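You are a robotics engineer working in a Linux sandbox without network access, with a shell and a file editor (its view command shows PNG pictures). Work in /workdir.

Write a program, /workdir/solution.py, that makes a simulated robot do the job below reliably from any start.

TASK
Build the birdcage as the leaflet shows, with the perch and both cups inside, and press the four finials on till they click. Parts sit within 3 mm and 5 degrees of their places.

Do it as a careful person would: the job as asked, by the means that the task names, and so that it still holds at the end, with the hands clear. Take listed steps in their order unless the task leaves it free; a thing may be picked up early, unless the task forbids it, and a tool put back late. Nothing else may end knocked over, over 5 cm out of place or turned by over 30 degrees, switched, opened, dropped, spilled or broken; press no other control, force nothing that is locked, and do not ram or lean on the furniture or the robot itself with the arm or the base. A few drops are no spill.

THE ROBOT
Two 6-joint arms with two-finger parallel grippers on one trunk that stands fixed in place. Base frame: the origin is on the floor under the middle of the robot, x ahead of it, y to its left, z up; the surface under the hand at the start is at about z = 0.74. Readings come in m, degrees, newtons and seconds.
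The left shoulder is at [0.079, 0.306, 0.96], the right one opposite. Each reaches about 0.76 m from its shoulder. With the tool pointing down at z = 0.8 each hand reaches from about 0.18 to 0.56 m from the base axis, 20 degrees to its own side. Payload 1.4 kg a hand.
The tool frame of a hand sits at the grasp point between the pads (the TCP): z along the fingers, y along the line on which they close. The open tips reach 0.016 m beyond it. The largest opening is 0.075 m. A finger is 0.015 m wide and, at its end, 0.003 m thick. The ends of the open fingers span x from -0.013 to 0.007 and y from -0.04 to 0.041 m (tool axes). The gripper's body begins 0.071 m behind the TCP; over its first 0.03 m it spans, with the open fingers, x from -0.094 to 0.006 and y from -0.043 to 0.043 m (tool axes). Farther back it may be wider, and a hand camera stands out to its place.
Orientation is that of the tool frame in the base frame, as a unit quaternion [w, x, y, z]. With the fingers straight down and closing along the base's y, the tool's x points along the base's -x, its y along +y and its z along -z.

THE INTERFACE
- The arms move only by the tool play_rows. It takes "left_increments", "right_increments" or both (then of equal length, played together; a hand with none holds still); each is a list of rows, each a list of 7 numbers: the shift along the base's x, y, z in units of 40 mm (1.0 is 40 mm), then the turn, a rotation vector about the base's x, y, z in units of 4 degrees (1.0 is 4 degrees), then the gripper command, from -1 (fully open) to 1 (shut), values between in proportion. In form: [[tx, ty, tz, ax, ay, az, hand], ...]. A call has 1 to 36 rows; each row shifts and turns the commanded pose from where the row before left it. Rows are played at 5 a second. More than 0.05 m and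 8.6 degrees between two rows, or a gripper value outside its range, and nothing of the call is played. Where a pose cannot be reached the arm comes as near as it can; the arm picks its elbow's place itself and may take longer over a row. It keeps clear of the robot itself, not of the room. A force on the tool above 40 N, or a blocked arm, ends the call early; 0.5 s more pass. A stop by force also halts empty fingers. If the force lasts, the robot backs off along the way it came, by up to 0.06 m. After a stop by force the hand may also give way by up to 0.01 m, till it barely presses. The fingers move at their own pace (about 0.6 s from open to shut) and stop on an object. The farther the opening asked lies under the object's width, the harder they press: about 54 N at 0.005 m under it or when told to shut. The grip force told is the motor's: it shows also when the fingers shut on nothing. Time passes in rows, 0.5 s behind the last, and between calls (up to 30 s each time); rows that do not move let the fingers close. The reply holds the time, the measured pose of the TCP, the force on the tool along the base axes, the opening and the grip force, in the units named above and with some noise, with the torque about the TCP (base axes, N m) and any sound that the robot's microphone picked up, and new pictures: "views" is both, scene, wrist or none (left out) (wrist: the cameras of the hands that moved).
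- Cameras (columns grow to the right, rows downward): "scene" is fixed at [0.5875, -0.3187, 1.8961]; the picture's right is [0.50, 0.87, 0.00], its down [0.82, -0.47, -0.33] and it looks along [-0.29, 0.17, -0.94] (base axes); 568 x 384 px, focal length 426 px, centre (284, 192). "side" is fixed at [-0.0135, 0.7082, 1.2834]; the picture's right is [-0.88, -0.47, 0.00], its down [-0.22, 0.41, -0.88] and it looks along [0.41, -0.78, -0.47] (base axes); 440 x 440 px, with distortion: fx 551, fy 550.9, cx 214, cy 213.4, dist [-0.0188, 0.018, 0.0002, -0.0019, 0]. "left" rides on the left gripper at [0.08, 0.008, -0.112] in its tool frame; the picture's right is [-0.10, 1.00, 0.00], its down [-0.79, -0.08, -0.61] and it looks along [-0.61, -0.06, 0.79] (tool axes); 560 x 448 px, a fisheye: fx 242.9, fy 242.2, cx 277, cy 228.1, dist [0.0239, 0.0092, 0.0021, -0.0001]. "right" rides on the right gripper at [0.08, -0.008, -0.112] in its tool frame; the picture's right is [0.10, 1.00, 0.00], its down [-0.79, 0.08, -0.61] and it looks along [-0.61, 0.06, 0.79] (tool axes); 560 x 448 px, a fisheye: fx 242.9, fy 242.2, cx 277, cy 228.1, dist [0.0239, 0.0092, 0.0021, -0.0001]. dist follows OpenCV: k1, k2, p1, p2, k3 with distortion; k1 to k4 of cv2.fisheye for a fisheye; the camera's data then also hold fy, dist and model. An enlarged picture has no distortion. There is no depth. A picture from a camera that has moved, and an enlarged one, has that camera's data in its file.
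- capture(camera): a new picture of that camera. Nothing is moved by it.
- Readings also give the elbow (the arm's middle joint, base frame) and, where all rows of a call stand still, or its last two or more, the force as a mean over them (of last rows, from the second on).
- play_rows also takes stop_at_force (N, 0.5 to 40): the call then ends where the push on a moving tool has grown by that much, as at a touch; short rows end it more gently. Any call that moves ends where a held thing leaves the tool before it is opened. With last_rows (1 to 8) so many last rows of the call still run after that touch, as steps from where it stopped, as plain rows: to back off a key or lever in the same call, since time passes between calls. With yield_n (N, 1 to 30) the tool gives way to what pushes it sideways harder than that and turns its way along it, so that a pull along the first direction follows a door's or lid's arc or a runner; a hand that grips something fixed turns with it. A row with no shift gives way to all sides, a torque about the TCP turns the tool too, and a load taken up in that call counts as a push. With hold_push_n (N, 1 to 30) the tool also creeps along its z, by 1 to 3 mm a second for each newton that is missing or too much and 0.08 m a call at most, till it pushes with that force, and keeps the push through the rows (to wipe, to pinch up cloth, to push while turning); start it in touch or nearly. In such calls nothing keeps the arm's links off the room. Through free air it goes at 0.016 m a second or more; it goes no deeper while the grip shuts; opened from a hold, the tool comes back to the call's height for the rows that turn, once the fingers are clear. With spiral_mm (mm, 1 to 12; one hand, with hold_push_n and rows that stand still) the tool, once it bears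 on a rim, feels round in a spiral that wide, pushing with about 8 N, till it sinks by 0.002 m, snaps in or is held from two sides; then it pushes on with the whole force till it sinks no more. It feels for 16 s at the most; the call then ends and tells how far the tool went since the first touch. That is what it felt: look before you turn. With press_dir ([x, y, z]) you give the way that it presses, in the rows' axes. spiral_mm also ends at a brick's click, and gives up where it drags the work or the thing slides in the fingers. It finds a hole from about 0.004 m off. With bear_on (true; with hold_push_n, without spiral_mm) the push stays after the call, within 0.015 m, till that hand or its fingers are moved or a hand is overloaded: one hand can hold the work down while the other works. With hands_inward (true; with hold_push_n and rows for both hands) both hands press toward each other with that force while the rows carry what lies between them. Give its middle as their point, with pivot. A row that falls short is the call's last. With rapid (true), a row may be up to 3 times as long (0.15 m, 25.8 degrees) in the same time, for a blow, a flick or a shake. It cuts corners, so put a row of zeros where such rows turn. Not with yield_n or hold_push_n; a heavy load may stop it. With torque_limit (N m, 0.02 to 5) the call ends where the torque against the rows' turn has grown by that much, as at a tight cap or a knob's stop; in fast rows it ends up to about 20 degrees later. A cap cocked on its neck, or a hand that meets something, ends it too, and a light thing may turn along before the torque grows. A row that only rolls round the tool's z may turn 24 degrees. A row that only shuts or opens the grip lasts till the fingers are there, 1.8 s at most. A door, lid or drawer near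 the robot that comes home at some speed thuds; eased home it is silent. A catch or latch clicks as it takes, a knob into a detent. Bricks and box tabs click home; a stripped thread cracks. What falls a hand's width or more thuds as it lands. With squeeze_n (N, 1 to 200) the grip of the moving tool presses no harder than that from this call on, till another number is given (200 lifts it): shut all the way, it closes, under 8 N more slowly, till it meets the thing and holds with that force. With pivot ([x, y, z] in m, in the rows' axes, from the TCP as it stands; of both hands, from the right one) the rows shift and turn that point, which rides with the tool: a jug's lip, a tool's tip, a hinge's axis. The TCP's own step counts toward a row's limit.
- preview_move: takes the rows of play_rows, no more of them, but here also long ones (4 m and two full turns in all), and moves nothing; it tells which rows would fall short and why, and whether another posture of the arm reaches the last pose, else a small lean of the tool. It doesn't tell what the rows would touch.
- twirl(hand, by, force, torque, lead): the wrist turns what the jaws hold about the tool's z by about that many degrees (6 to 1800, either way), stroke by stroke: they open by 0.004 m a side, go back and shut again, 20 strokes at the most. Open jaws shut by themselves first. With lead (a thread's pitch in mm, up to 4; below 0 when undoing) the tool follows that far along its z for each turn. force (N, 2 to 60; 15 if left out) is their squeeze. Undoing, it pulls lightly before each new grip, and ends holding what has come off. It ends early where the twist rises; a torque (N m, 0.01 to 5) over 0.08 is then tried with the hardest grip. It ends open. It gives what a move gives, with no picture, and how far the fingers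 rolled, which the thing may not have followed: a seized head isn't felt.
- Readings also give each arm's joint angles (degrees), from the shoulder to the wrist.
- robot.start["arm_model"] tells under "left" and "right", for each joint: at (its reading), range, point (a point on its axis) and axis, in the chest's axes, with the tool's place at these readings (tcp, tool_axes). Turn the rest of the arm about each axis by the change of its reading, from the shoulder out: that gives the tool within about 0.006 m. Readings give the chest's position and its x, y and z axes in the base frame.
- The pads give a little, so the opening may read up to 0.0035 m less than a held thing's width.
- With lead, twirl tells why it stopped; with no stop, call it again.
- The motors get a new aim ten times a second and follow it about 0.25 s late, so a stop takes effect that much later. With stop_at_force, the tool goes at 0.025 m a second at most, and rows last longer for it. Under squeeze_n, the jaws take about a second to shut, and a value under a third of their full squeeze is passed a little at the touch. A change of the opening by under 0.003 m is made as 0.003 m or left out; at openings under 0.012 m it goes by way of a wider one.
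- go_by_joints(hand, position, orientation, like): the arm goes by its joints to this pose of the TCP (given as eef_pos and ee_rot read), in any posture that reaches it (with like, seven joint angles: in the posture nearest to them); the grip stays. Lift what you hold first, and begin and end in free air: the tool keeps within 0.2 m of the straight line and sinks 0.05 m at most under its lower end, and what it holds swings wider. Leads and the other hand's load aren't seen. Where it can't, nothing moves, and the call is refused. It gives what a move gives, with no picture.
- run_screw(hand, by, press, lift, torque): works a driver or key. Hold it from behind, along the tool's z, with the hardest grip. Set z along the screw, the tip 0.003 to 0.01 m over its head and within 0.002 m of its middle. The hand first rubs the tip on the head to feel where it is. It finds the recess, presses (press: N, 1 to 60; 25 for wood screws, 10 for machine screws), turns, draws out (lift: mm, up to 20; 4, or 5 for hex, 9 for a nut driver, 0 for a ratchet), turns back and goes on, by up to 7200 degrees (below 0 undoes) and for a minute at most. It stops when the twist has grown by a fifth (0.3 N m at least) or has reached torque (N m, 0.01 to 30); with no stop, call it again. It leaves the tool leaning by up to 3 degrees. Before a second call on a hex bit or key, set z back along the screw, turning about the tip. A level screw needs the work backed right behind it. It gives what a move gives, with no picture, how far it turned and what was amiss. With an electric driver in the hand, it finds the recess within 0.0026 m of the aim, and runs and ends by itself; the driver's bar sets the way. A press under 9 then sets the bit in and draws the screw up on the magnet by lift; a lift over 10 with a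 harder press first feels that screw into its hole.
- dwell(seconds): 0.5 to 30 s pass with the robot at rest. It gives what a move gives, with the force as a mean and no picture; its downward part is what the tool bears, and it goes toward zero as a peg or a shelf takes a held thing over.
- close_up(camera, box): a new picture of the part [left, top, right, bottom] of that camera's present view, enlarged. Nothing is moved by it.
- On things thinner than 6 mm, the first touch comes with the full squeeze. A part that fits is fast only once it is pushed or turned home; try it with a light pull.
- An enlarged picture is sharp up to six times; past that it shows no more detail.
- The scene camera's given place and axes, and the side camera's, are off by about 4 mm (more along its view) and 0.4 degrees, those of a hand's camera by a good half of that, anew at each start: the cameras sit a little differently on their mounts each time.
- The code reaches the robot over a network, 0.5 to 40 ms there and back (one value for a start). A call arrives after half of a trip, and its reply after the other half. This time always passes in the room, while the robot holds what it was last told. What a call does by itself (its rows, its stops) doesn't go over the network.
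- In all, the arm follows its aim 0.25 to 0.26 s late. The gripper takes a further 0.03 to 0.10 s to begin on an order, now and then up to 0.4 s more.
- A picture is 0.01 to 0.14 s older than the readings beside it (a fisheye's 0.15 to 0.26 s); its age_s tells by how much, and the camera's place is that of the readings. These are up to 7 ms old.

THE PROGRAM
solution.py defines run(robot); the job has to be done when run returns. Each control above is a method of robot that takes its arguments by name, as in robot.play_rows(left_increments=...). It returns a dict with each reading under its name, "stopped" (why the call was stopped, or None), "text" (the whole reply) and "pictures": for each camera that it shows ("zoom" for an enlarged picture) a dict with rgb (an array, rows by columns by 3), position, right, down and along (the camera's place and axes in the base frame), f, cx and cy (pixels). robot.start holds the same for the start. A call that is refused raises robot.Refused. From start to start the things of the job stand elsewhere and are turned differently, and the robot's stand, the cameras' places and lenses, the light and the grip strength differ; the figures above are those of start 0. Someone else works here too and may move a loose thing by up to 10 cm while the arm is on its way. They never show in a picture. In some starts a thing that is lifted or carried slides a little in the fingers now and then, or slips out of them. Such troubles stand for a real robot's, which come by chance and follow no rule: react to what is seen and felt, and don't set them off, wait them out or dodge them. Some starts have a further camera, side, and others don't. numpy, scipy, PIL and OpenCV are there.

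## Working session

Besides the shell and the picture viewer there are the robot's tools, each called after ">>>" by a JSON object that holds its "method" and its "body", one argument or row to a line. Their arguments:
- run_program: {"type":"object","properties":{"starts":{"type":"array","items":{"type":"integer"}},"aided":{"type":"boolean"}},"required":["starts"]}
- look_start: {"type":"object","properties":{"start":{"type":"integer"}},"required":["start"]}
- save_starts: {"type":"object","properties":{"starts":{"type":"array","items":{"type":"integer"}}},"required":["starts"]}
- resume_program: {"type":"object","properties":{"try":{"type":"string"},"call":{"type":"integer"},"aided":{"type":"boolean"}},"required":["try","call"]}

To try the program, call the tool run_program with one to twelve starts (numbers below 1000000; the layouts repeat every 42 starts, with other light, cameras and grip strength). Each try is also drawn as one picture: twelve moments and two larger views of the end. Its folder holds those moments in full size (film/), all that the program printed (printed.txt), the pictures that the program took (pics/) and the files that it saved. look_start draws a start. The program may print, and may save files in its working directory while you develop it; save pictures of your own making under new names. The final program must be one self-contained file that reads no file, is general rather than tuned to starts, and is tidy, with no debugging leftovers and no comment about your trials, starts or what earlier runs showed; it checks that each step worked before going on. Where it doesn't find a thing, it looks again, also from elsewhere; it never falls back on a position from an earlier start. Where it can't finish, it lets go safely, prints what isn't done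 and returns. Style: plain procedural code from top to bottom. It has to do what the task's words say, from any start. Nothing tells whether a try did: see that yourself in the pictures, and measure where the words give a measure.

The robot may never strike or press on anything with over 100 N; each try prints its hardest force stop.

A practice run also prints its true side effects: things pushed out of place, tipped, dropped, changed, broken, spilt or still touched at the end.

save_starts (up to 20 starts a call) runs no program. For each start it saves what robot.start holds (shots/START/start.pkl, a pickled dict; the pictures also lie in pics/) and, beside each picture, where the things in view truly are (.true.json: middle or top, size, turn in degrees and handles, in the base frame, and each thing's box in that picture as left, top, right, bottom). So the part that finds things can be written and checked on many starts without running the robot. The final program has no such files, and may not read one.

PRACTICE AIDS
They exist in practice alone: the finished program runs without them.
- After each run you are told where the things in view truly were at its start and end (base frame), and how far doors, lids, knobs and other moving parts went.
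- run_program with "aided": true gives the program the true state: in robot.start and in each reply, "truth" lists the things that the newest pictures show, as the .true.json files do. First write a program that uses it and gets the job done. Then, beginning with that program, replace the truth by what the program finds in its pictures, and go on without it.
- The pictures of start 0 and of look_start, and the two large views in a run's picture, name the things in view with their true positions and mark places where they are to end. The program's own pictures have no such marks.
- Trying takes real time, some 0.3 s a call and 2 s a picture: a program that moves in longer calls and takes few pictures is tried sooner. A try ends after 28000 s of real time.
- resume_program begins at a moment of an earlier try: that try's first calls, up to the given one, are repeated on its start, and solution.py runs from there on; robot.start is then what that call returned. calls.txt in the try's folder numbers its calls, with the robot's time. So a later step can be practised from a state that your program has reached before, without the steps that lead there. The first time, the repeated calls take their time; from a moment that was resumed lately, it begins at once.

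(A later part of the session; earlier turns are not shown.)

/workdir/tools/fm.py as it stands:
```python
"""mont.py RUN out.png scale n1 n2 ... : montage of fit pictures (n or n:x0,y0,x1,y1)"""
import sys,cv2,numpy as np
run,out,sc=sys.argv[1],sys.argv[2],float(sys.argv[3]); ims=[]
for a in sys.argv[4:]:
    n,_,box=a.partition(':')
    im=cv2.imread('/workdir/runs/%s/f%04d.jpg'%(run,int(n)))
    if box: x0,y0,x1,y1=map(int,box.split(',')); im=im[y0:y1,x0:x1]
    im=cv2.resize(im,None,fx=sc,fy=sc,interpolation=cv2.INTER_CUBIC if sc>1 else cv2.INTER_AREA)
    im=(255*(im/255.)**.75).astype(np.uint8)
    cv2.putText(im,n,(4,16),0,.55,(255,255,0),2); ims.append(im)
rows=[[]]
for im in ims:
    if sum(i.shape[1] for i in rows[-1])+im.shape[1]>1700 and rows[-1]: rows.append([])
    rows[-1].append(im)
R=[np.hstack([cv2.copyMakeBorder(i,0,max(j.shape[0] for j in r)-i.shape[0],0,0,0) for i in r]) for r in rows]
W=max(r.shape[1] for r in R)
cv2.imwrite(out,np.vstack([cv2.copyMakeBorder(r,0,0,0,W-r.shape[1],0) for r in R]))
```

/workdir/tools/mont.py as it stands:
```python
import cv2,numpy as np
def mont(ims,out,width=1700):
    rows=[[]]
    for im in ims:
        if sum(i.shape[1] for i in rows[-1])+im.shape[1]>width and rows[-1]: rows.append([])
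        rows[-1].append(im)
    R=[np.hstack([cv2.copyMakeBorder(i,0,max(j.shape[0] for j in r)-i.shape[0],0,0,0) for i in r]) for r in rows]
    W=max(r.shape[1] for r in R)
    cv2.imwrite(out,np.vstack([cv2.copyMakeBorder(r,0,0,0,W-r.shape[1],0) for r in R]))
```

```bash
cd /workdir && cat src/75_handling.py src/90_job.py
```

```text
# ---------------------------------------------------------------- taking and setting down

def settle(robot, hand, T, tolerance):
    """Creep to a true tool pose against the joints' friction."""
    for _ in range(3):
        if norm(true_tool(hand)[:3, 3] - T[:3, 3]) > tolerance:
            play(robot, hand, [aimed(hand) + 0.6 * (posture(hand, T) - joints(hand, ARMS[hand]['read']))])


def commanded(hand):
    return true_tool(hand, aimed(hand))


def nudge(robot, hand, move, step=0.01, **options):
    """Move the commanded pose by a motion of the world, which keeps its lead over the friction."""
    T = commanded(hand)
    return play(robot, hand, paced(hand, [aimed(hand), *posture(hand, between(T, move @ T, 4))], step), **options)


def lift(robot, hand, height, **options):
    return nudge(robot, hand, raised(commanded(hand), height) @ inv(commanded(hand)), **options)


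def levers(hand):
    """How far the tool rises for a radian of each joint."""
    heights = frames(hand, aimed(hand) + 1e-6 * np.eye(7, 6))[-1][:, 2, 3]
    return (heights[:6] - heights[6]) / 1e-6


def give(hand):
    """How far the soft joints give for each newton that the hand presses down with."""
    return (levers(hand) ** 2 / STIFFNESS).sum()


def press_down(robot, hand, depth, force):
    """Lower the hand by up to this depth, in small steps, till it bears with this force."""
    longest = np.clip(7 * give(hand), 1.5 * MM, 3.5 * MM)
    for step in np.diff(np.linspace(0, depth, int(np.ceil(max(depth, 0) / longest)) + 1)):
        if ARMS[hand]['force'][2] > force:
            break
        if play(robot, hand, posture(hand, between(commanded(hand), shift(-step * Z) @ commanded(hand), 2))):
            break


def unload(robot, hand):
    """Take back the push that the soft joints store."""
    if ARMS[hand]['force'][2] > 4:
        nudge(robot, hand, shift((ARMS[hand]['force'][2] - 2) * give(hand) * Z), 0.005)


def see(robot, hand, names, slack, least=0.4):
    """Find things with a hand's camera, small ones also in a close-up."""
    cam, points = snapshot(robot, hand), corners_of(bodies_of(names))
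    cams = [cam] if np.ptp(points, axis=0).max() > 0.06 else [cam, enlarged(robot, hand, cam, points)]
    if not locate(hand, cams, names, slack, least):
        lose(names[0])


def see_rest(robot, hand, name, T):
    """Look closely at how a small part near this pose has come to rest; gives its pose, or None."""
    rests, guess = rests_of(name)[1], footing(name, T)
    favour = np.array([0.2 * (angle((guess @ rest)[:3, 2], T[:3, 2]) < 30 * DEG) for rest in rests])
    variants = [[(shape_of(name), rest)] for rest in rests]
    share, k, found = examine(robot, hand, snapshot(robot, hand), guess, variants, favour)
    return found @ rests[k] if share > 0.45 else None


def lose(name):
    """Forget a thing that is not where it was, with what stands on it, so that it is looked for anew."""
    for gone in cage() if name == 'floor' else ['rack', *racked()] if name in racked() else [name]:
        del THINGS[gone]
    raise Trouble(f'the {name} is not where it was')


def cage():
    return ['floor', *PLACED]


def see_load(hand, cams, slack=0.0):
    """Find how the load sits between the fingers: about as it was gripped, unless it has clearly slid or swung.

    Slack (mm) is given with pictures of the other hand. Only those show how far it has slid down."""
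    arm, tool = ARMS[hand], true_tool(hand)
    name, screens = arm['load'][0], [PLATFORM] + [(part, shift(-3 * MM * Z) @ T) for part, T in bodies_of(THINGS)]
    pad, T = tool @ shift(grip_of(name)['pad']), tool @ arm['gripped']

    def seen(drop, shifts, turns):
        twists = np.vstack([freedom(pad, np.hypot(shifts, slack), np.hypot(turns, slack / 3)),
                            freedom(T, turns=(0, 0, 3 * (name == 'roof')))])
        found = fit(cams, [(shape_of(name), shift(-drop * Z) @ T)], twists, screens)
        pose = found['move'] @ shift(-drop * Z) @ T
        possible = not drop or found['count'] > 25 and pose[2, 3] > arm['plan']['goal'][2, 3] - 5 * MM
        return found['share'] * possible, inv(tool) @ pose

    share, held = seen(0, (1, 0.4, 1), (0.5, 1, 0.5))
    if share < (0.72 if slack else 0.62):
        drops, shifts = ((0.002, 0.01, 0.02), (3, 0.6, 3)) if slack else ((0, 0), (1.6, 0.6, 1))
        slid = max((seen(drop, shifts, (1.2, 5, 1.2)) for drop in drops), key=lambda s: s[0])
        if slid[0] > max(share + (0.05 if slack else 0.12), 0.45):
            share, held = slid
            arm['gripped'] = held
    if share > 0.3:
        arm['load'] = (name, held)
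    if share > 0.55 and (slack or name == 'roof'):
        arm['gripped'] = held


def take(robot, plan):
    """Come down on a thing, looking on the way, grip it and lift it."""
    name, hand, grasp = plan['name'], plan['hand'], plan['grasp']
    arm, grip = ARMS[hand], grip_of(name)
    park(robot, other(hand))
    arm['grip'] = 1 - 2 * (grip['opening'] + plan['askew']) / WIDEST
    travel(robot, hand, posture(hand, raised(THINGS[name] @ grasp, HOVER)))
    if name in loose() and len(rests_of(name)[1]) > 1:
        expected = THINGS.pop(name)
        seen = see_rest(robot, hand, name, expected)
        if seen is not None:
            THINGS[name] = seen
        if seen is None or angle(seen[:3, 2], expected[:3, 2]) > 20 * DEG:
            raise Trouble(f'the {name} does not lie as it seemed')
    see(robot, hand, [name] + [n for n in ['rack', *racked()] if name in racked() and n != name], 2.5)
    line(robot, hand, raised(THINGS[name] @ grasp, 0.022))
    see(robot, hand, [name], 1.0, 0.25 if name in racked() else 0.4)
    line(robot, hand, THINGS[name] @ grasp, 0.01)
    settle(robot, hand, THINGS[name] @ grasp, MM)
    held = inv(true_tool(hand)) @ THINGS[name]
    set_grip(robot, hand, 0, squeeze_n=grip['squeeze'])
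    if abs(arm['opening'] - grip['width'] + MM) > 3.5 * MM + plan['askew']:
        set_grip(robot, hand, grip['opening'] + plan['askew'], squeeze_n=200)
        lift(robot, hand, HOVER)
        lose(name)
    arm['gripped'] = shift((held - inv(grasp))[:3, 3] * [1, 0, 1]) @ inv(grasp)
    arm['load'] = (name, arm['gripped'])
    arm['plan'] = dict(plan, start=THINGS.pop(name), tries=0)
    if lift(robot, hand, grip['lift']):
        raise Trouble(f'the {name} does not lift')
    if name in FALLEN:
        draw_back(robot, hand)


def let_go(robot, hand, T):
    """Open the hand, leaving its load at T, and draw it up."""
    arm = ARMS[hand]
    unload(robot, hand)
    name, arm['load'] = arm['load'][0], None
    THINGS[name] = T
    set_grip(robot, hand, grip_of(name)['opening'], squeeze_n=200)
    nudge(robot, hand, shift(0.03 * Z), 0.012)


def set_down(robot, hand, goal):
    """Carry the load to a place on the table or in the rack, and let it go there once it stands."""
    arm, name = ARMS[hand], ARMS[hand]['load'][0]
    travel(robot, hand, posture(hand, shift(0.035 * Z) @ goal @ inv(arm['load'][1])))
    cams, over = [snapshot(robot, hand)], 0.02 if name in IN_RACK else 0.003
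    if name in IN_RACK:
        locate(hand, cams, ['rack', *racked()], 0.5)
    see_load(hand, cams)
    for attempt in range(12 if name in IN_RACK else 1):
        stray = RNG.normal(size=3) * [1, 1, 0] * min(attempt, 2) * MM
        line(robot, hand, shift(over * Z + stray) @ goal @ inv(arm['load'][1]), 0.008)
        press_down(robot, hand, over + 0.02, 3)
        if load_pose(hand)[2, 3] < goal[2, 3] + 6 * MM:
            break
    let_go(robot, hand, goal)


def put_down(robot, hand, goal):
    """Set the load on the table, and look at how it has come to rest."""
    name = ARMS[hand]['load'][0]
    set_down(robot, hand, goal)
    if name in CUPS + FINIALS:
        seen = see_rest(robot, hand, name, THINGS.pop(name))
        if seen is not None:
            THINGS[name] = seen
    else:
        see(robot, hand, [name], 3)


def pull_floor(robot, plan):
    """Hook the fingertips into a recess and slide the floor over the table; it then has to be found anew."""
    hand = plan['hand']
    park(robot, other(hand))
    ARMS[hand]['grip'] = 1 - 2 * 0.004 / WIDEST
    travel(robot, hand, posture(hand, shift(0.03 * Z) @ THINGS['floor'] @ plan['hook']))
    see(robot, hand, ['floor'], 2.5)
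    line(robot, hand, THINGS['floor'] @ plan['hook'], 0.008)
    settle(robot, hand, THINGS['floor'] @ plan['hook'], MM)
    del THINGS['floor']
    nudge(robot, hand, shift(plan['way']), 0.006, stop_at_force=25)
    nudge(robot, hand, shift(-0.008 * unit(plan['way'])))
    nudge(robot, hand, shift(HOVER * Z))
    line(robot, hand, shift(0.03 * Z) @ commanded(hand))


def draw_back(robot, hand):
    """Raise a hand, with what it holds, till it is clear of everything."""
    arm = ARMS[hand]
    unload(robot, hand)
    heights = np.arange(0, 0.2, 0.01)
    q = posture(hand, np.array([raised(commanded(hand), h) for h in heights]))
    count = np.argmax(np.r_[leeway(q) < 0, True])
    room = room_for(hand, q[:count], arm['opening'], surroundings(hand), arm['load']) if count else [0]
    height = heights[np.argmax(np.minimum(room, 0.012))]
    if height and lift(robot, hand, height, stop_at_force=20) and arm['load']:
        let_go(robot, hand, load_pose(hand))        # it is stuck fast


# ---------------------------------------------------------------- the job

STEPS = [CUPS, ['perch'], POSTS, PANELS[:3], ['door panel'], ['roof'], FINIALS]


def learn_arms(robot):
    rack = ['rack', *IN_RACK]
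    for hand, sights in (('right', [['floor'], ['roof'], ['floor']]), ('left', [['floor'], rack, rack, ['floor']])):
        park(robot, other(hand))
        calibrate(robot, hand, [(names, 2) for names in sights])


def deliver(robot, hand):
    """Bring a hand's load where its plan says; after three failures, back to where it came from."""
    plan = ARMS[hand]['plan']
    plan['tries'] += 1
    if plan['tries'] > 3:
        put_down(robot, hand, plan['start'])
    elif 'seat' in plan:
        fit_load(robot, hand, plan['seat'])
    else:
        put_down(robot, hand, plan['goal'])


def carry_out(robot, plan):
    SPOILT.append(THINGS[plan['name']] @ plan['grasp'])
    take(robot, plan)
    deliver(robot, plan['hand'])
    SPOILT.pop()


def lay_floor(robot, goal, moves):
    """One move toward laying the floor at its place, with the small parts standing clear; true when it is so."""
    names = [name for name in moves if moves[name] < 5 and awkward(name, goal)]
    plan = next(filter(None, (plan_aside(name, goal) for name in names)), None)
    if plan:
        moves[plan['name']] += 1
    elif norm(THINGS['floor'][:3, 3] - goal[:3, 3]) < 0.012 and angle(THINGS['floor'][:3, 0], goal[:3, 0]) < 6 * DEG:
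        return True
    else:
        survey(robot, anew=True)
        if any(moves[name] < 5 and awkward(name, goal) and name not in names for name in moves):
            return False
        plan = plan_floor(goal) or plan_pull(goal)
    if not plan:
        raise Trouble('the floor cannot be brought to its place')
    (pull_floor if 'hook' in plan else carry_out)(robot, plan)
    return False


def plan_small(name):
    """Fit a cup or a finial or, where that cannot be done from where it is, move it."""
    floor = THINGS['floor']
    goals = floor @ np.vstack(SEATS[kind_of(name)][free_seats(name)])
    plan = None if lies(name) else plan_move(name, goals, approach_of(name))
    return dict(plan, seat=inv(floor) @ plan['goal']) if plan else plan_aside(name, floor)


def add_one(robot, step):
    """One move toward fitting these parts; true when all of them are in."""
    names = [name for name in step if name not in PLACED]
    if not names:
        return True
    if names[0] in CUPS + FINIALS:
        plans = map(plan_small, sorted(names, key=lies, reverse=True))
    else:
        plans = (dict(plan, seat=inv(THINGS['floor']) @ plan['goal']) for plan in rehearse(names, {}))
    plan = next(filter(None, plans), None)
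    if not plan:
        raise Trouble('out of reach: ' + ', '.join(names))
    carry_out(robot, plan)
    return False


def persist(robot, action, *arguments):
    """Repeat an action till it gives a result; after a mishap, back off, look round and finish what was begun."""
    mishaps = 0
    for _ in range(40):
        try:
            for hand in ARMS if mishaps else []:
                draw_back(robot, hand)
            survey(robot)
            for hand in [hand for hand in ARMS if ARMS[hand]['load']]:
                deliver(robot, hand)
                survey(robot)
            result = action(robot, *arguments)
            if result is not False:
                return result
            mishaps = 0
        except (Trouble, robot.Refused, np.linalg.LinAlgError) as trouble:
            mishaps += 1
            if mishaps > 6:
                raise Trouble(str(trouble))
    raise Trouble('the work makes no headway')


def withdraw(robot):
    """Put back whatever the hands still hold, and take them clear."""
    for hand, arm in ARMS.items():
        for _ in range(3):
            with contextlib.suppress(Trouble, robot.Refused):
                draw_back(robot, hand)
                if arm['load']:
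                    set_down(robot, hand, arm['plan']['start'])
                park(robot, hand)
                break


def run(robot):
    wake(robot)
    try:
        persist(robot, learn_arms)
        persist(robot, lay_floor, work_place(), dict.fromkeys(FINIALS + CUPS, 0))
        for step in STEPS:
            persist(robot, add_one, step)
    except Exception as trouble:        # whatever it was, the hands are to end empty and clear
        print(f'Given up: {trouble}. Not fitted:', ', '.join(name for name in sum(STEPS, []) if name not in PLACED))
    withdraw(robot)
```

```bash
cd /workdir && cat src/50_motion.py && python3 tools/pk.py runs/026* runs/025* 2>&1 | tail -30
```

```text
# ---------------------------------------------------------------- moving the arms

ARMS = {}       # per hand: commanded and read pose, grip, load, and the errors of its readings
THINGS = {}     # name -> pose, of all that stands on the table or in the cage
PLACED = {}     # name -> pose on the cage's floor, of the parts that are built in
FALLEN = set()  # names of the things that have got out of hand, and may lie any way up
SPOILT = []     # tool poses of the grasps that have led to a mishap

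# The errors: joint offsets, a twist of the base, a twist of the tool, and one that holds only nearby.
ERROR_SPREAD = np.r_[np.array([1.5, 2.5, 2.5, 3.5, 2.5, 2.5]) * DEG, [7 * MM] * 3, [0.4 * DEG] * 3,
                     [3 * MM] * 3, [0.7 * DEG] * 3, [1.2 * MM] * 3, [0.3 * DEG] * 3]
PARKED = np.array([60, -30, 110, 70, 0, 0]) * DEG


class Trouble(Exception):
    """A step went wrong and has to be looked at anew."""


def reading(reply, hand):
    T = shift(reply[hand + '_eef_pos'])
    T[:3, :3] = Rotation.from_quat(np.roll(reply[hand + '_ee_rot'], -1)).as_matrix()
    return T


def take_readings(reply):
    for hand, arm in ARMS.items():
        arm.update(read=reading(reply, hand), opening=reply[hand + '_opening'],
                   force=np.array(reply[hand + '_force']))


def true_tool(hand, q=None, error=None):
    """Where the tool really is at these joint readings, by default the present ones."""
    e = ARMS[hand]['error'] if error is None else error
    q = joints(hand, ARMS[hand]['read']) if q is None else q
    return twist(e[6:12]) @ frames(hand, q + e[:6])[-1] @ twist(e[12:18] + e[18:])


def posture(hand, T):
    """The joint readings that really bring the tool to these poses."""
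    e = ARMS[hand]['error']
    return joints(hand, inv(twist(e[6:12])) @ T @ inv(twist(e[12:18] + e[18:]))) - e[:6]


def play(robot, hand, postures, **options):
    """Command the postures, one a row; gives the reason if the robot stopped early."""
    arm, rows = ARMS[hand], []
    if leeway(np.array(postures)).min() < min(leeway(aimed(hand)), 0) - DEG:
        raise Trouble(f'the {hand} arm cannot reach so far')
    for T in frames(hand, np.array(postures))[-1]:
        way, swing = (T - arm['aim'])[:3, 3], rotation_of(T @ inv(arm['aim']))
        rows.append([*way / 0.04, *swing / (4 * DEG), arm['grip']])
        arm['aim'] = T
    for k in range(0, len(rows), 36):
        reply = robot.play_rows(**{hand + '_increments': np.array(rows[k:k + 36]).tolist()}, **options)
        take_readings(reply)
        arm['heard'] += reply['text']
        stopped = reply['stopped'] or ('out of reach' if 'out of reach' in reply['text'] else None)
        if stopped:
            arm['aim'] = arm['read']
        if arm['load'] and arm['opening'] < grip_of(arm['load'][0])['width'] / 2:
            name, arm['load'] = arm['load'][0], None
            FALLEN.add(name)
            raise Trouble(f'the {name} slipped out of the fingers')
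        if stopped:
            return stopped
    return None


def aimed(hand):
    return joints(hand, ARMS[hand]['aim'])


def between(a, b, count):
    """Poses from just after a up to b on the straight line."""
    way = rotation_of(b @ inv(a))
    return np.array([shift(s * (b[:3, 3] - a[:3, 3])) @ about(a[:3, 3], s * way) @ a
                     for s in (np.arange(count) + 1) / count])


def paced(hand, path, step):
    """Rows along a chain of postures, gentle at both ends."""
    dense = np.vstack([np.linspace(a, b, 30, endpoint=False) for a, b in zip(path, path[1:])] + [path[-1]])
    T = frames(hand, dense)[-1]
    turns = Rotation.from_matrix(T[1:, :3, :3] @ np.swapaxes(T[:-1, :3, :3], 1, 2)).magnitude()
    turns = np.maximum(turns, np.abs(np.diff(dense, axis=0)).max(1))
    cost = np.r_[0, np.cumsum(np.maximum(norm(np.diff(T[:, :3, 3], axis=0)) / step, turns / (7 * DEG)))]
    speeds = [min(1, 0.35 * (k + 1), 0.35 * (count - k)) for count in [int(cost[-1]) + 3] for k in range(count)]
    marks = np.cumsum(speeds) / sum(speeds) * cost[-1]
    return np.stack([np.interp(marks, cost, column) for column in dense.T], 1)


def go(robot, hand, path, step=0.035):
    """Move through free air along a chain of postures."""
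    stopped = play(robot, hand, paced(hand, [aimed(hand), *path], step))
    if stopped:
        raise Trouble(f'the {hand} arm was stopped: {stopped}')
    arm = ARMS[hand]        # the robot's own aim creeps away from the sum of the rows, so follow it
    arm['aim'] = between(arm['aim'], arm['read'], 4)[0]


def line(robot, hand, T, step=0.015):
    go(robot, hand, posture(hand, between(true_tool(hand, aimed(hand)), T, 6)), step)


def set_grip(robot, hand, opening, **options):
    ARMS[hand]['grip'] = float(np.clip(1 - 2 * opening / WIDEST, -1, 1))
    return play(robot, hand, [aimed(hand)], **options)


def bodies_of(names):
    return [(shape_of(name), THINGS[name]) for name in names]


def arm_bodies(hand, q=None):
    e = ARMS[hand]['error']
    links = frames(hand, (joints(hand, ARMS[hand]['read']) if q is None else q) + e[:6])
    return [(part, twist(e[6:12]) @ links[k]) for k, part in ARM_BULK.items()]


def load_pose(hand):
    return true_tool(hand) @ ARMS[hand]['load'][1]


def load_bodies(hand):
    return [(shape_of(ARMS[hand]['load'][0]), load_pose(hand))] if ARMS[hand]['load'] else []


def other(hand):
    return 'left' if hand == 'right' else 'right'


def obstacles(*but):
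    return [TABLE_TOP, TRUNK] + bodies_of(name for name in THINGS if name not in but)


def surroundings(hand):
    return obstacles() + arm_bodies(other(hand)) + load_bodies(other(hand))


def room_for(hand, q, opening, bodies, load=None):
    """The least gap that the arm and its load, as (name, pose in the tool), leave in each posture.

    The robot guards its trunk by its readings, so postures that read as near to it count as tight."""
    e, balls = ARMS[hand]['error'], hand_balls(hand, opening)
    as_read = gap(carried(frames(hand, q)[-1], balls), [TRUNK])
    if load:
        balls = np.vstack([balls, carried(load[1], part_balls(shape_of(load[0])))])
    return np.min([np.maximum(as_read, as_read / 4 + 4 * MM),
                   gap(carried(true_tool(hand, q), balls), bodies + [SHOULDERS]),
                   gap(carried(twist(e[6:12]), arm_balls(hand, q + e[:6])), bodies)], 0)


def free_path(hand, goal):
    """Postures that lead to the goal clear of everything: straight, or by a way point or two."""
    arm, start = ARMS[hand], aimed(hand)
    bodies = surroundings(hand)
    ends = np.array([start, goal])
    end_room, end_place = room_for(hand, ends, arm['opening'], bodies, arm['load']), true_tool(hand, ends)[:, :3, 3]

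    def clear(a, b):
        q = np.linspace(a, b, int(np.abs(b - a).max() / (2 * DEG)) + 2)
        away = norm(true_tool(hand, q)[:, None, :3, 3] - end_place)
        need = np.minimum((np.minimum(end_room, end_room * 0.7) - MM + 0.15 * away).min(1), 0.02)
        return all((room_for(hand, q[k], arm['opening'], bodies, arm['load']) > need[k]).all()
                   for k in (slice(2, None, 5), slice(None)) if len(q[k]))

    if clear(start, goal):
        return [goal]
    reached = [[start], [goal]]
    for attempt in range(400):
        side = attempt % 2
        wide = min(attempt / 60, 1.5)
        T = shift(RNG.normal(size=3) * 0.05 * wide + Z * (0.03 + 0.012 * (attempt % 17))) @ true_tool(hand, ends[side])
        way = posture(hand, T) + RNG.normal(size=6) * 0.1 * wide
        if leeway(way) < 0:
            way = ends[side] + (PARKED * [0, 1, 1, 1, 1, 1] - ends[side]) * [0, 1, 1, 1, 1, 0] * RNG.uniform(0.1, 1)
        if clear(ends[side], way):
            reached[side].append(way)
            for across in reached[1 - side][:1] + reached[1 - side][1:][-3:]:
                if clear(way, across):
                    return [across, way, goal] if side else [way, across, goal]
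    raise Trouble(f'the {hand} arm finds no free way')


def travel(robot, hand, goal):
    if np.abs(goal - aimed(hand)).max() > 1.5 * DEG:
        go(robot, hand, free_path(hand, goal), 0.03 if ARMS[hand]['load'] else 0.04)


def park(robot, hand):
    travel(robot, hand, PARKED * [SIDE[hand], 1, 1, 1, 1, 1])


026_start116  floo:(0)T seed:1, wate:(13)T(13)T5, perc:1, post:2, post:2, post:2, post:2, long:2,2, shor:2,4, shor:2,2, door:2,2, roof:2,2,2,2,h1 fini:(0)T fini:1, fini:1, fini:2, fini:1,
026_start117  floo:(0)T seed:1, wate:1, perc:2, post:1, post:1, post:1, post:3, long:2,2, shor:2,2, shor:2,2, door:2,2, roof:4,1,2,2,h1 fini:1, fini:1, fini:1, fini:1,
026_start118  seed:1, wate:1, perc:2, post:1, post:2, post:2, post:1, long:2,2, shor:2,2, shor:2,2, door:2,2, roof:2,2,2,2,h1 fini:1, fini:1, fini:2, fini:1,
026_start119  seed:1, wate:3, perc:2, post:1, post:2, post:1, post:1, long:2,2, shor:2,2, shor:2,2, door:2,2, roof:2,2,2,2,h1 fini:1, fini:1, fini:1, fini:1,
025_start109 
025_start112  fini:(0)T seed:2, wate:3, perc:1, post:2, post:1, post:1, post:1, long:2,2, shor:2,2, shor:2,2, door:2,2, roof:2,2,2,2,h1 fini:1, fini:1, fini:2, fini:1,
025_start113  seed:2, wate:2,h3 perc:2, post:2, post:2, post:2, post:1, long:2,2, shor:2,2, shor:2,2, door:2,2, roof:2,2,1,2,h1 fini:2, fini:1, fini:1, fini:1,
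025_start114  seed:2, wate:2, perc:1, post:1, post:2, post:1, post:1, long:4,2, shor:2,2, shor:2,2, door:2,2, roof:2,2,1,2,h1 fini:1, fini:1, fini:2, fini:1,
```

```bash
cd /workdir && cat tools/lg.sh; for r in runs/026_start116 runs/026_start117 runs/026_start118 runs/026_start119 runs/025_start112 runs/025_start113 runs/025_start114 runs/024_start99 runs/024_start103 runs/024_start106; do echo $r; grep -i "cup" $r/dev.txt | grep -v "^ *fit\|plan" | grep -i "miss\|home\|height\|let_go" | cut -c1-170 | head -14; done 2>&1 | head -150
```

```text
#!/bin/bash
# lg.sh RUN [from_call [to_call [f]]] : compact log (f = with fit lines)
grep -v "None \['head pan[^']*'\]$" /workdir/runs/$1/dev.txt | awk -v a=${2:-0} -v b=${3:-99999} -v f=${4:-0} '{c=substr($2,2)+0} c>=a&&c<=b&&!/CHECKPOINT/&&(f!="0"||!/  fit /){$1="";print}' | sed 's/\[ /[/g; s/ \]/]/g; s/\([0-9]\)\. /\1 /g; s/\([0-9]\)\.\]/\1]/g; s/\([ [-]\)0\./\1./g; s/np\.//g' | cut -c2-${W:-150}
runs/026_start116
runs/026_start117
runs/026_start118
runs/026_start119
runs/025_start112
runs/025_start113
runs/025_start114
runs/024_start99
runs/024_start103
runs/024_start106
```

```bash
cd /workdir && tools/lg.sh 026_start116 895 925 | cut -c1-220 | head -70
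```

```text
#898 REST finial 1 False
#898 TROUBLE the finial 1 does not lie as it seemed
#904 TAKE finial 1 right 3.25 [-26 24 148 22 16 49]>[72 14 108 56 -19 -91] to [256 -12 902]/-30
#907 REST finial 1 ('[-5 4.2 0] [0 0 -1]', 'stands')
#915 !! play_rows stopped in row 1 (right hand): the force on the tool passed its limit at 47 N (the readings are from after the stop); the commanded
#918 held .0168 [0 -.1 -1.7]
```

```bash
cd /workdir && W=260 tools/lg.sh 026_start116 895 925 f | head -70; sed -n '905,920p' runs/026_start116/calls.txt | cut -c1-300
```

```text
#898 fit 670 examine<see_rest ['finial'] x1 share .12 n 84 [-8.1 -20.7 6] [0 0 18.2]
#898 fit 671 examine<see_rest ['finial'] x1 share .10 n 71 [-16.8 -25.5 7.1] [-0 -0 2.4]
#898 fit 672 examine<see_rest ['finial'] x1 share .00 n 0 [0 0 0] [0 0 0]
#898 fit 673 examine<see_rest ['finial'] x1 share .08 n 84 [-10.1 -18.5 3.7] [-0 0 4.4]
#898 fit 674 examine<see_rest ['finial'] x1 share .15 n 104 [-15.4 -19.8 .5] [-0 -0 -19.7]
#898 fit 675 examine<see_rest ['finial'] x1 share .06 n 115 [-21 -16.5 5.1] [0 -0 -30.7]
#898 fit 676 examine<see_rest ['finial'] x1 share .02 n 92 [.4 -20.7 2.4] [0 0 .3]
#898 REST finial 1 False
#898 TROUBLE the finial 1 does not lie as it seemed
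#901 fit 677 examine<forget_moved ['finial'] x1 share .58 n 94 [1 .4 -2.4] [0 0 .5]
#902 fit 678 examine<forget_moved ['finial'] x1 share .58 n 78 [3.2 -2.8 -2.5] [0 0 .7]
#903 fit 679 examine<forget_moved ['finial'] x1 share .57 n 79 [2.5 -2 -2.4] [0 0 .4]
#904 fit 680 examine<spot ['finial'] x1 share .31 n 96 [-.7 -2.6 -.2] [-0 -0 .1]
#904 fit 681 examine<spot ['finial'] x1 share .30 n 95 [-.3 -5.8 -.9] [0 0 -24.5]
#904 fit 682 examine<spot ['finial'] x1 share .20 n 105 [-4 2.8 .2] [0 -0 13.5]
#904 fit 683 examine<spot ['finial'] x1 share .33 n 112 [-.9 4.6 .1] [0 0 1.8]
#904 fit 684 examine<spot ['finial'] x1 share .28 n 105 [-.8 -.4 .6] [0 0 -1.8]
#904 fit 685 examine<spot ['finial'] x1 share .25 n 93 [-3 -3.5 -.2] [0 -0 18.4]
#904 fit 686 examine<spot ['finial'] x1 share .87 n 93 [-.4 -.3 -1.2] [0 0 -.1]
#904 TAKE finial 1 right 3.25 [-26 24 148 22 16 49]>[72 14 108 56 -19 -91] to [256 -12 902]/-30
#907 fit 687 examine<see_rest ['finial'] x1 share .14 n 89 [-2.9 -2.6 -7.5] [-0 -0 6.6]
#907 fit 688 examine<see_rest ['finial'] x1 share .17 n 89 [.6 -1.3 -1.9] [-0 0 -.9]
#907 fit 689 examine<see_rest ['finial'] x1 share .16 n 85 [2.9 4.3 -3.3] [0 -0 -4]
#907 fit 690 examine<see_rest ['finial'] x1 share .13 n 103 [-4.2 -.4 -6.9] [0 -0 -3.7]
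#907 fit 691 examine<see_rest ['finial'] x1 share .15 n 102 [-2.9 .3 -9.6] [-0 0 3.7]
#907 fit 692 examine<see_rest ['finial'] x1 share .12 n 84 [-4.8 4.1 -6.6] [0 0 -10.8]
#907 fit 693 examine<see_rest ['finial'] x1 share .48 n 73 [-4.6 3.3 -7] [0 0 -1]
#907 REST finial 1 ('[-5 4.2 0] [0 0 -1]', 'stands')
#909 fit 694 locate<see ['finial'] x2 share .55 n 146 [.1 -.5 -.7] [-0 .1 -0]
#909 fit 695 locate<see ['finial'] x2 share .60 n 146 [.1 -.6 -2.7] [-.2 .1 -.1]
#909 fit 696 locate<see ['finial'] x2 share .61 n 144 [.1 -.7 -3.5] [-.4 0 -.3]
#909 fit 697 locate<see ['finial'] x2 share .60 n 144 [.1 -.6 -3] [-.3 .1 -.4]
#912 fit 698 locate<see ['finial'] x2 share .51 n 152 [-.5 -.6 -.4] [-0 .2 -0]
#912 fit 699 locate<see ['finial'] x2 share .53 n 154 [-.5 -1 -1.9] [-.1 .4 0]
#912 fit 700 locate<see ['finial'] x2 share .54 n 152 [-.5 -1.2 -2.8] [.2 .6 .2]
#912 fit 701 locate<see ['finial'] x2 share .54 n 152 [-.5 -1.2 -2.6] [.1 .5 .3]
#915 !! play_rows stopped in row 1 (right hand): the force on the tool passed its limit at 47 N (the readings are from after the stop); the commanded pose is now the measured one ['stopped in row 1 (right hand): the force on the tool passed its limit at 47 N 
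#918 held .0168 [0 -.1 -1.7]
#921 fit 702 locate<see_cage ['floor'] x1 share .83 n 340 [-.3 3.4 3.7] [.1 -.3 .7]
#921 fit 703 seen<see_load ['finial'] x1 share .46 n 29 [.3 -0 -.1] [0 -.1 -0]
#921 fit 704 seen<<genexpr> ['finial'] x1 share .47 n 31 [.4 0 .2] [.7 2.6 -0]
#921 fit 705 seen<<genexpr> ['finial'] x1 share .28 n 43 [1.1 -.3 .1] [-.1 -.4 0]
905 1141.7 s play_rows
906 1141.7 s capture
907 1141.8 s close_up
908 1142.2 s capture
909 1142.2 s close_up
910 1144.1 s play_rows
911 1144.2 s capture
912 1144.2 s close_up
913 1146.1 s play_rows
914 1146.9 s play_rows
915 1147.8 s play_rows
916 1148.5 s play_rows
917 1149.5 s play_rows
918 1151.2 s play_rows
919 1159.0 s play_rows
920 1159.7 s play_rows
```

```bash
cd /workdir && W=200 tools/lg.sh 026_start116 0 400 | grep -n -A22 "TAKE seed\|TAKE water" | head -90; cat tools/devtail.py | head -150
```

```text
43:#196 TAKE seed cup left 4.00 [-61 47 87 38 -5 46]>[-44 39 98 32 4 -12] to [347 29 756]/75
44-#205 held .035 [.5 -2.4 -3.1]
45-#216 TOUCH [2.9 6.1 -1.5] [-.1 -.2 -.2] F [-.6 -.2 9.5]
46-#219 miss [4.08 6.12 0] [4.1 6.1 .1] [-0 -.3 .4] F [-.6 -.2 9.5]
47-#222 IN [.7 -.3 -5.4] [-.1 .1 .1] F [-1.4 2.7 10.3]
48-#222 LETGO seed cup [.7 -.3 2.6] [-.1 .1 .1] [-1.4 2.7 10.3]
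49-#226 SITS seed cup
50:#226 TAKE water cup right 3.96 [14 59 66 34 1 2]>[55 55 70 34 3 -2] to [347 130 756]/45
51-#237 held .0348 [.7 .6 -1.2]
52-#249 TOUCH [5.9 -3.3 -2] [-.5 -.2 -.2] F [-1.5 -1.5 9.7]
53-#252 miss [4.69 -2.22 0] [4.7 -2.2 .1] [.5 -1 -.2] F [-1.5 -1.5 9.7]
54-#258 miss [.88 -1.29 -0] [.9 -1.3 -3.9] [-.2 .2 .2] F [1.5 2.4 11]
55-#264 miss [-.41 -.41 -0] [-.4 -.4 -3.7] [-.2 .2 .2] F [.9 .5 9]
56-#269 miss [.83 1.41 -0] [.8 1.4 -3.8] [1.2 -.6 .2] F [2.5 1.3 8.5]
57-#275 miss [.99 1.41 -0] [1 1.4 -4] [.6 -.3 .2] F [-1 -1.4 8.4]
58-#280 miss [.16 -.02 -0] [.2 -0 -3.8] [-.1 .2 .1] F [-1.7 -1.9 5.7]
59-#285 miss [.54 .83 -0] [.5 .8 -4] [.5 -0 .2] F [1 2.1 7.2]
60-#289 miss [-1.85 -2.75 -0] [-1.9 -2.8 -.1] [-1.9 1.4 .2] F [-2.3 -3.4 8]
61-#294 miss [-.36 -.75 -0] [-.4 -.8 -3.8] [-.1 .2 .2] F [.1 .3 7.9]
62-#298 miss [1.82 2.49 0] [1.8 2.5 .3] [.1 0 .2] F [1.6 1 8.8]
63-#302 miss [-1.87 -3.01 0] [-1.9 -3 .3] [-.1 .1 .2] F [-1.8 -3.7 8.2]
64-#307 miss [1.05 1.61 -0] [1 1.6 -3.8] [1 -.2 .2] F [1 .2 5.8]
65-#312 miss [-.23 -.24 -0] [-.2 -.2 -3.9] [-.1 .5 .2] F [.6 1.6 7.8]
66-#315 TROUBLE the water cup does not go in
67-#328 TOUCH [-6.2 2.1 -1.6] [-0 0 .5] F [-1.2 -2.5 8.8]
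68-#331 miss [-5.34 2.07 0] [-5.3 2.1 .2] [-.5 .1 .4] F [-1.2 -2.5 8.8]
69-#335 miss [-2.6 2.08 0] [-2.6 2.1 .2] [-.1 -0 .1] F [.7 2.6 8.6]
70-#341 miss [-.3 -.84 -0] [-.3 -.8 -3.8] [-.2 .2 -0] F [-2.1 -1.5 5.8]
71-#346 miss [.13 .23 -0] [.1 .2 -3.9] [.1 .2 .1] F [-2.6 -3.6 7]
72-#351 miss [.98 2.04 -0] [1 2 -3.9] [1.5 -.2 .1] F [.8 1 8.3]
# ---- development recorder (never part of the final program)
import pickle, time, traceback, sys as _sys, os as _os
np.set_printoptions(precision=4, suppress=True, linewidth=220)
DEV = {'log': open('dev.txt', 'w'), 'n': 0, 'clock': 0, 'calls': 0, 'reply': None, 'moves': []}
def say(*a):
    print('%6.1f #%d' % (DEV['clock'], DEV['calls']), *a, file=DEV['log'], flush=True)
def off(A, B):
    return '%s %s' % (((A[:3, 3] - B[:3, 3]) / MM).round(1), (rotation_of(A @ inv(B)) / DEG).round(1))
class Rec:
    def __init__(s, r): s.r = r; s.start = r.start; s.Refused = r.Refused
    def __getattr__(s, k):
        def f(**kw):
            r = getattr(s.r, k)(**kw); DEV['calls'] += 1
            if 'clock' in r: DEV['clock'] = r['clock']; DEV['reply'] = r
            if r.get('truth'): DEV['truth'] = r['truth']
            t = r.get('text', '')
            extra = [l for l in t.split('\n') if l and not l.startswith(('clock', 'head pan', 'left_', 'right_', 'chest', 'stops so', 'left joints', 'right joints')) and k not in ('capture', 'close_up')]
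            if 'left_force' in r: DEV['moves'].append((DEV['calls'], {h: (ARMS[h]['aim'].copy(), reading(r, h), r[h + '_force'], r[h + '_torque']) for h in ARMS}))
            if r.get('stopped') or extra: say('!!', k, r.get('stopped'), extra)
            return r
        return f
_fit = fit
def fit(cams, bodies, twists, others=(), wide=True):
    f = _fit(cams, bodies, twists, others)
    DEV['n'] += 1
    DEV.setdefault('fits', {})[DEV['n']] = ([dict({k: v for k, v in c.items() if k not in ('rgb', 'maps')}, sum=int(c['rgb'][::4, ::4].sum())) for c in cams], list(bodies), twists, list(others), wide, f)
    moved = [(p, f['move'] @ T) for p, T in bodies]
    ims = []
    for cam in cams:
        im = cam['rgb'][..., ::-1].copy()
        e = expected_edges(cam, moved, list(others) + cam.get('screens', []), np.eye(6))
        if len(e['pixels']):
            o, c = measure(cam, e, 1.5)
            for p, oo, cc in zip(e['pixels'].round().astype(int), o, c):
                im[p[1], p[0]:p[0] + 1 + (cam['model'] != 'fisheye')] = im[p[1] + (cam['model'] != 'fisheye'), p[0]:p[0] + 1 + (cam['model'] != 'fisheye')] = (0, 255, 0) if abs(oo) < .9 and cc > .4 else (255, 0, 255)
        ims.append(cv2.copyMakeBorder(im, 0, 560 - im.shape[0], 0, 0, 0) if len(cams) > 1 else im)
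    cv2.imwrite('f%04d.jpg' % DEV['n'], np.hstack(ims), [1, 93, cv2.IMWRITE_JPEG_SAMPLING_FACTOR, cv2.IMWRITE_JPEG_SAMPLING_FACTOR_444])
    kind = [k for k, v in SHAPES.items() if v is bodies[0][0]]
    say('  fit %d %s<%s %s x%d share %.2f n %d' % (DEV['n'], _sys._getframe(1).f_code.co_name, _sys._getframe(2).f_code.co_name, kind, len(cams), f['share'], f['count']), off(moved[0][1], bodies[0][1]))
    return f
def dump(name='state.pkl'):
    pickle.dump({'ARMS': ARMS, 'THINGS': THINGS}, open(name, 'wb'))
def checkpoint(label=''):
    say('CHECKPOINT', label); NOTES['label'] = label
    pickle.dump({k: globals()[k] for k in ('ARMS', 'THINGS', 'PLACED', 'NOTES', 'FALLEN', 'SPOILT') if k in globals()}, open('ck%d.pkl' % DEV['calls'], 'wb'))
def restore():
    if 'SAVED' not in globals(): return False
    import base64
    DEV['calls'] = SAVED_AT
    for k, v in pickle.loads(base64.b64decode(SAVED)).items():
        globals()[k].clear(); (globals()[k].update if isinstance(v, (dict, set)) else globals()[k].extend)(v)
    return True
def show_things():
    for n, T in THINGS.items():
        if n not in IN_RACK: say(n, T[:3, 3].round(4), round(yaw_of(T) / DEG, 1))
_run = run
def run(robot):
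    t = time.process_time()
    try: _run(Rec(robot))
    except Exception:
        say(traceback.format_exc()); print(traceback.format_exc()[-250:] if 'Trouble' not in traceback.format_exc()[-200:] else traceback.format_exc().split('\n')[-2], end=' ')
    dump(); pickle.dump(DEV['moves'], open('moves.pkl', 'wb')); pickle.dump(DEV.get('fits'), open('fits.pkl', 'wb')); say('cpu', time.process_time() - t); print('clock', DEV['clock'], 'calls', DEV['calls'], 'cpu %.0f' % (time.process_time() - t))
def _short(v):
    if isinstance(v, dict) and 'grasp' in v:
        h = v['hand']; return '%s %s %.2f %s>%s' % (v['name'], h, v['score'], (posture(h, THINGS[v['name']] @ v['grasp']) / DEG).round() if v['name'] in THINGS else '', (posture(h, v['goal'] @ v['grasp']) / DEG).round())
    if isinstance(v, np.ndarray): return (v / MM).round(2) if v.ndim == 1 else '%s/%.0f' % ((v[:3, 3] / MM).round(), yaw_of(v) / DEG)
    if isinstance(v, float): return round(v / MM, 1)
    return v
def _log(name, before=None, after=None):
    f = globals()[name]
    def g(*a, **k):
        if before: before(*a)
        r = f(*a, **k)
        if after: after(r, *a)
        return r
    globals()[name] = g
_st = lambda h, pose, point=(0, 0, 0): (((apply(load_pose(h), point) - apply(THINGS['floor'] @ pose, point)) / MM).round(1), (rotation_of(load_pose(h) @ inv(THINGS['floor'] @ pose)) / DEG).round(1), 'F', ARMS[h]['force'])
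_log('take', lambda r, p: say('TAKE', _short(p), 'to', _short(p['goal'])), lambda _, r, p: say('held', ARMS[p['hand']]['opening'], ARMS[p['hand']]['force']))
_log('pull_floor', lambda r, p: say('PULL', p['hand'], p['way'], (posture(p['hand'], THINGS['floor'] @ p['hook']) / DEG).round()))
_log('work_place', None, lambda T: say('WORK', _short(T)))
_log('miss', None, lambda m, r, h, e, pose, point, post: say('miss', _short(m), post or '', *_st(h, pose, point)))
_log('feel_length', lambda r, h, pose, point: say('TOUCH', *_st(h, pose, point)))
_log('feel_in', None, lambda m, r, h, e, pose, point, post: say('IN', *_st(h, pose, point)))
_log('let_go', lambda r, h, T: say('LETGO', ARMS[h]['load'][0], off(load_pose(h), T), ARMS[h]['force']))
_log('check_seat', None, lambda ok, r, h, n: say('SITS', n))
_log('press_till_click', None, lambda c, r, h, s: say('CLICK True', 'height %.1f' % (height_over(h, s) / MM)))
_log('add_one', lambda r, names: checkpoint(names[0]))
_log('lay_floor', lambda *a: checkpoint('lay'))
_log('learn_arms', lambda r: show_things())
_log('see_rest', None, lambda T, r, h, n, T0: say('REST', n, T is not None and (off(T, T0), 'lies' if T[2, 2] < .7 else 'stands')))
_cl = see_load
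def see_load(hand, *a):
    g = ARMS[hand]['gripped']; _cl(hand, *a)
    if norm((ARMS[hand]['gripped'] - g)[:3, 3]) > 3 * MM: say('SLID', ARMS[hand]['load'][0], off(load_pose(hand), true_tool(hand) @ g))
_log('watch', None, lambda ok, r, h, s: say('WATCH', ok, (aimed(other(h)) / DEG).round(), 'eye', _short((inv(THINGS['floor'] @ s) @ true_tool(other(h)) @ ARMS[other(h)]['mount'])[:3, 3]).round()))
Trouble.__init__ = lambda s, m: say('TROUBLE', m)
_wake = wake
def wake(robot):
    if restore():
        for k in SKIP[:1 if NOTES['label'] == 'lay' else 3]: globals()[k] = lambda *a: None
    else: _wake(robot)
SKIP = ('learn_arms', 'lay_floor', 'work_place'); NOTES = {}
DROPS = globals().get('DROPS', {})      # name -> row of the next carry at which the fingers are opened (practice for the recovery)
_go = go
def go(robot, hand, path, step=0.035):
    arm = ARMS[hand]
    if arm['load'] and arm['load'][0] in DROPS and step == 0.03:
        name = arm['load'][0]; rows = paced(hand, [aimed(hand), *path], step); k = min(DROPS.pop(name), len(rows) - 1)
        rows = np.vstack([rows, [rows[-1]] * 4])[:k + 3]; out = []
        for i, T in enumerate(frames(hand, rows)[-1]):
            out.append([*(T[:3, 3] - arm['aim'][:3, 3]) / 0.04, *rotation_of(T @ inv(arm['aim'])) / (4 * DEG), 1.0 if i < k else 1 - 2 * (grip_of(name)['width'] + .008) / WIDEST]); arm['aim'] = T
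        say('DROP', name, k, _short(true_tool(hand, rows[k]) @ arm['load'][1]))
        take_readings(robot.play_rows(**{hand + '_increments': np.array(out).tolist()}))
        nudge(robot, hand, shift(0.02 * Z)); play(robot, hand, [aimed(hand)] * 3)
    _go(robot, hand, path, step)
_persist = persist
def persist(*a):
    try: return _persist(*a)
    except Trouble: raise
    except Exception:
        say('CRASH', traceback.format_exc()); print('CRASH', traceback.format_exc()[-250:]); raise
```

```bash
cd /workdir && python3 tools/fm.py 026_start116 my/t.png 0.6 686 693 697 701; W=200 tools/lg.sh 026_start116 870 904 | head -30; grep -n "^ *[0-9.]* #91[3-8]" runs/026_start116/dev.txt | cut -c1-600
```

```text
#870 miss [-2.42 1.11 -0] ['post 4'] [-1 1.1 -2.2] [-.3 .1 .2] F [1 1.3 -.1]
#875 miss [-.63 .63 -0] ['post 4'] [.1 .4 -6.3] [-.4 .3 .2] F [.5 1.9 .1]
#875 IN [.1 .4 -6.3] [-.4 .3 .2] F [.5 1.9 .1]
#877 miss [.17 .02 -0] ['post 3'] [.4 0 -1.7] [-.4 -.1 .2] F [.5 1.9 .1]
#882 miss [.21 .35 -0] ['post 3'] [.4 .3 -7.3] [-.5 .2 .1] F [.6 1 .4]
#882 IN [.4 .3 -7.3] [-.5 .2 .1] F [.6 1 .4]
#890 miss [1.45 -.23 -0] [1.5 -.2 -.5] [-.2 -.4 .4] F [-1.2 -2.6 13.1]
#890 LETGO roof [1.5 -.2 -.5] [-.2 -.4 .4] [-1.2 -2.6 13.1]
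#894 SITS roof
#894 TAKE finial 1 right 3.84 [21 10 154 12 10 -66]>[55 18 96 55 2 -2] to [256 -12 902]/150
#898 REST finial 1 False
#898 TROUBLE the finial 1 does not lie as it seemed
#904 TAKE finial 1 right 3.25 [-26 24 148 22 16 49]>[72 14 108 56 -19 -91] to [256 -12 902]/-30
930:1147.8 #915 !! play_rows stopped in row 1 (right hand): the force on the tool passed its limit at 47 N (the readings are from after the stop); the commanded pose is now the measured one ['stopped in row 1 (right hand): the force on the tool passed its limit at 47 N (the readings are from after the stop); the commanded pose is now the measured one']
931:1151.2 #918 held 0.0168 [ 0.  -0.1 -1.7]
```

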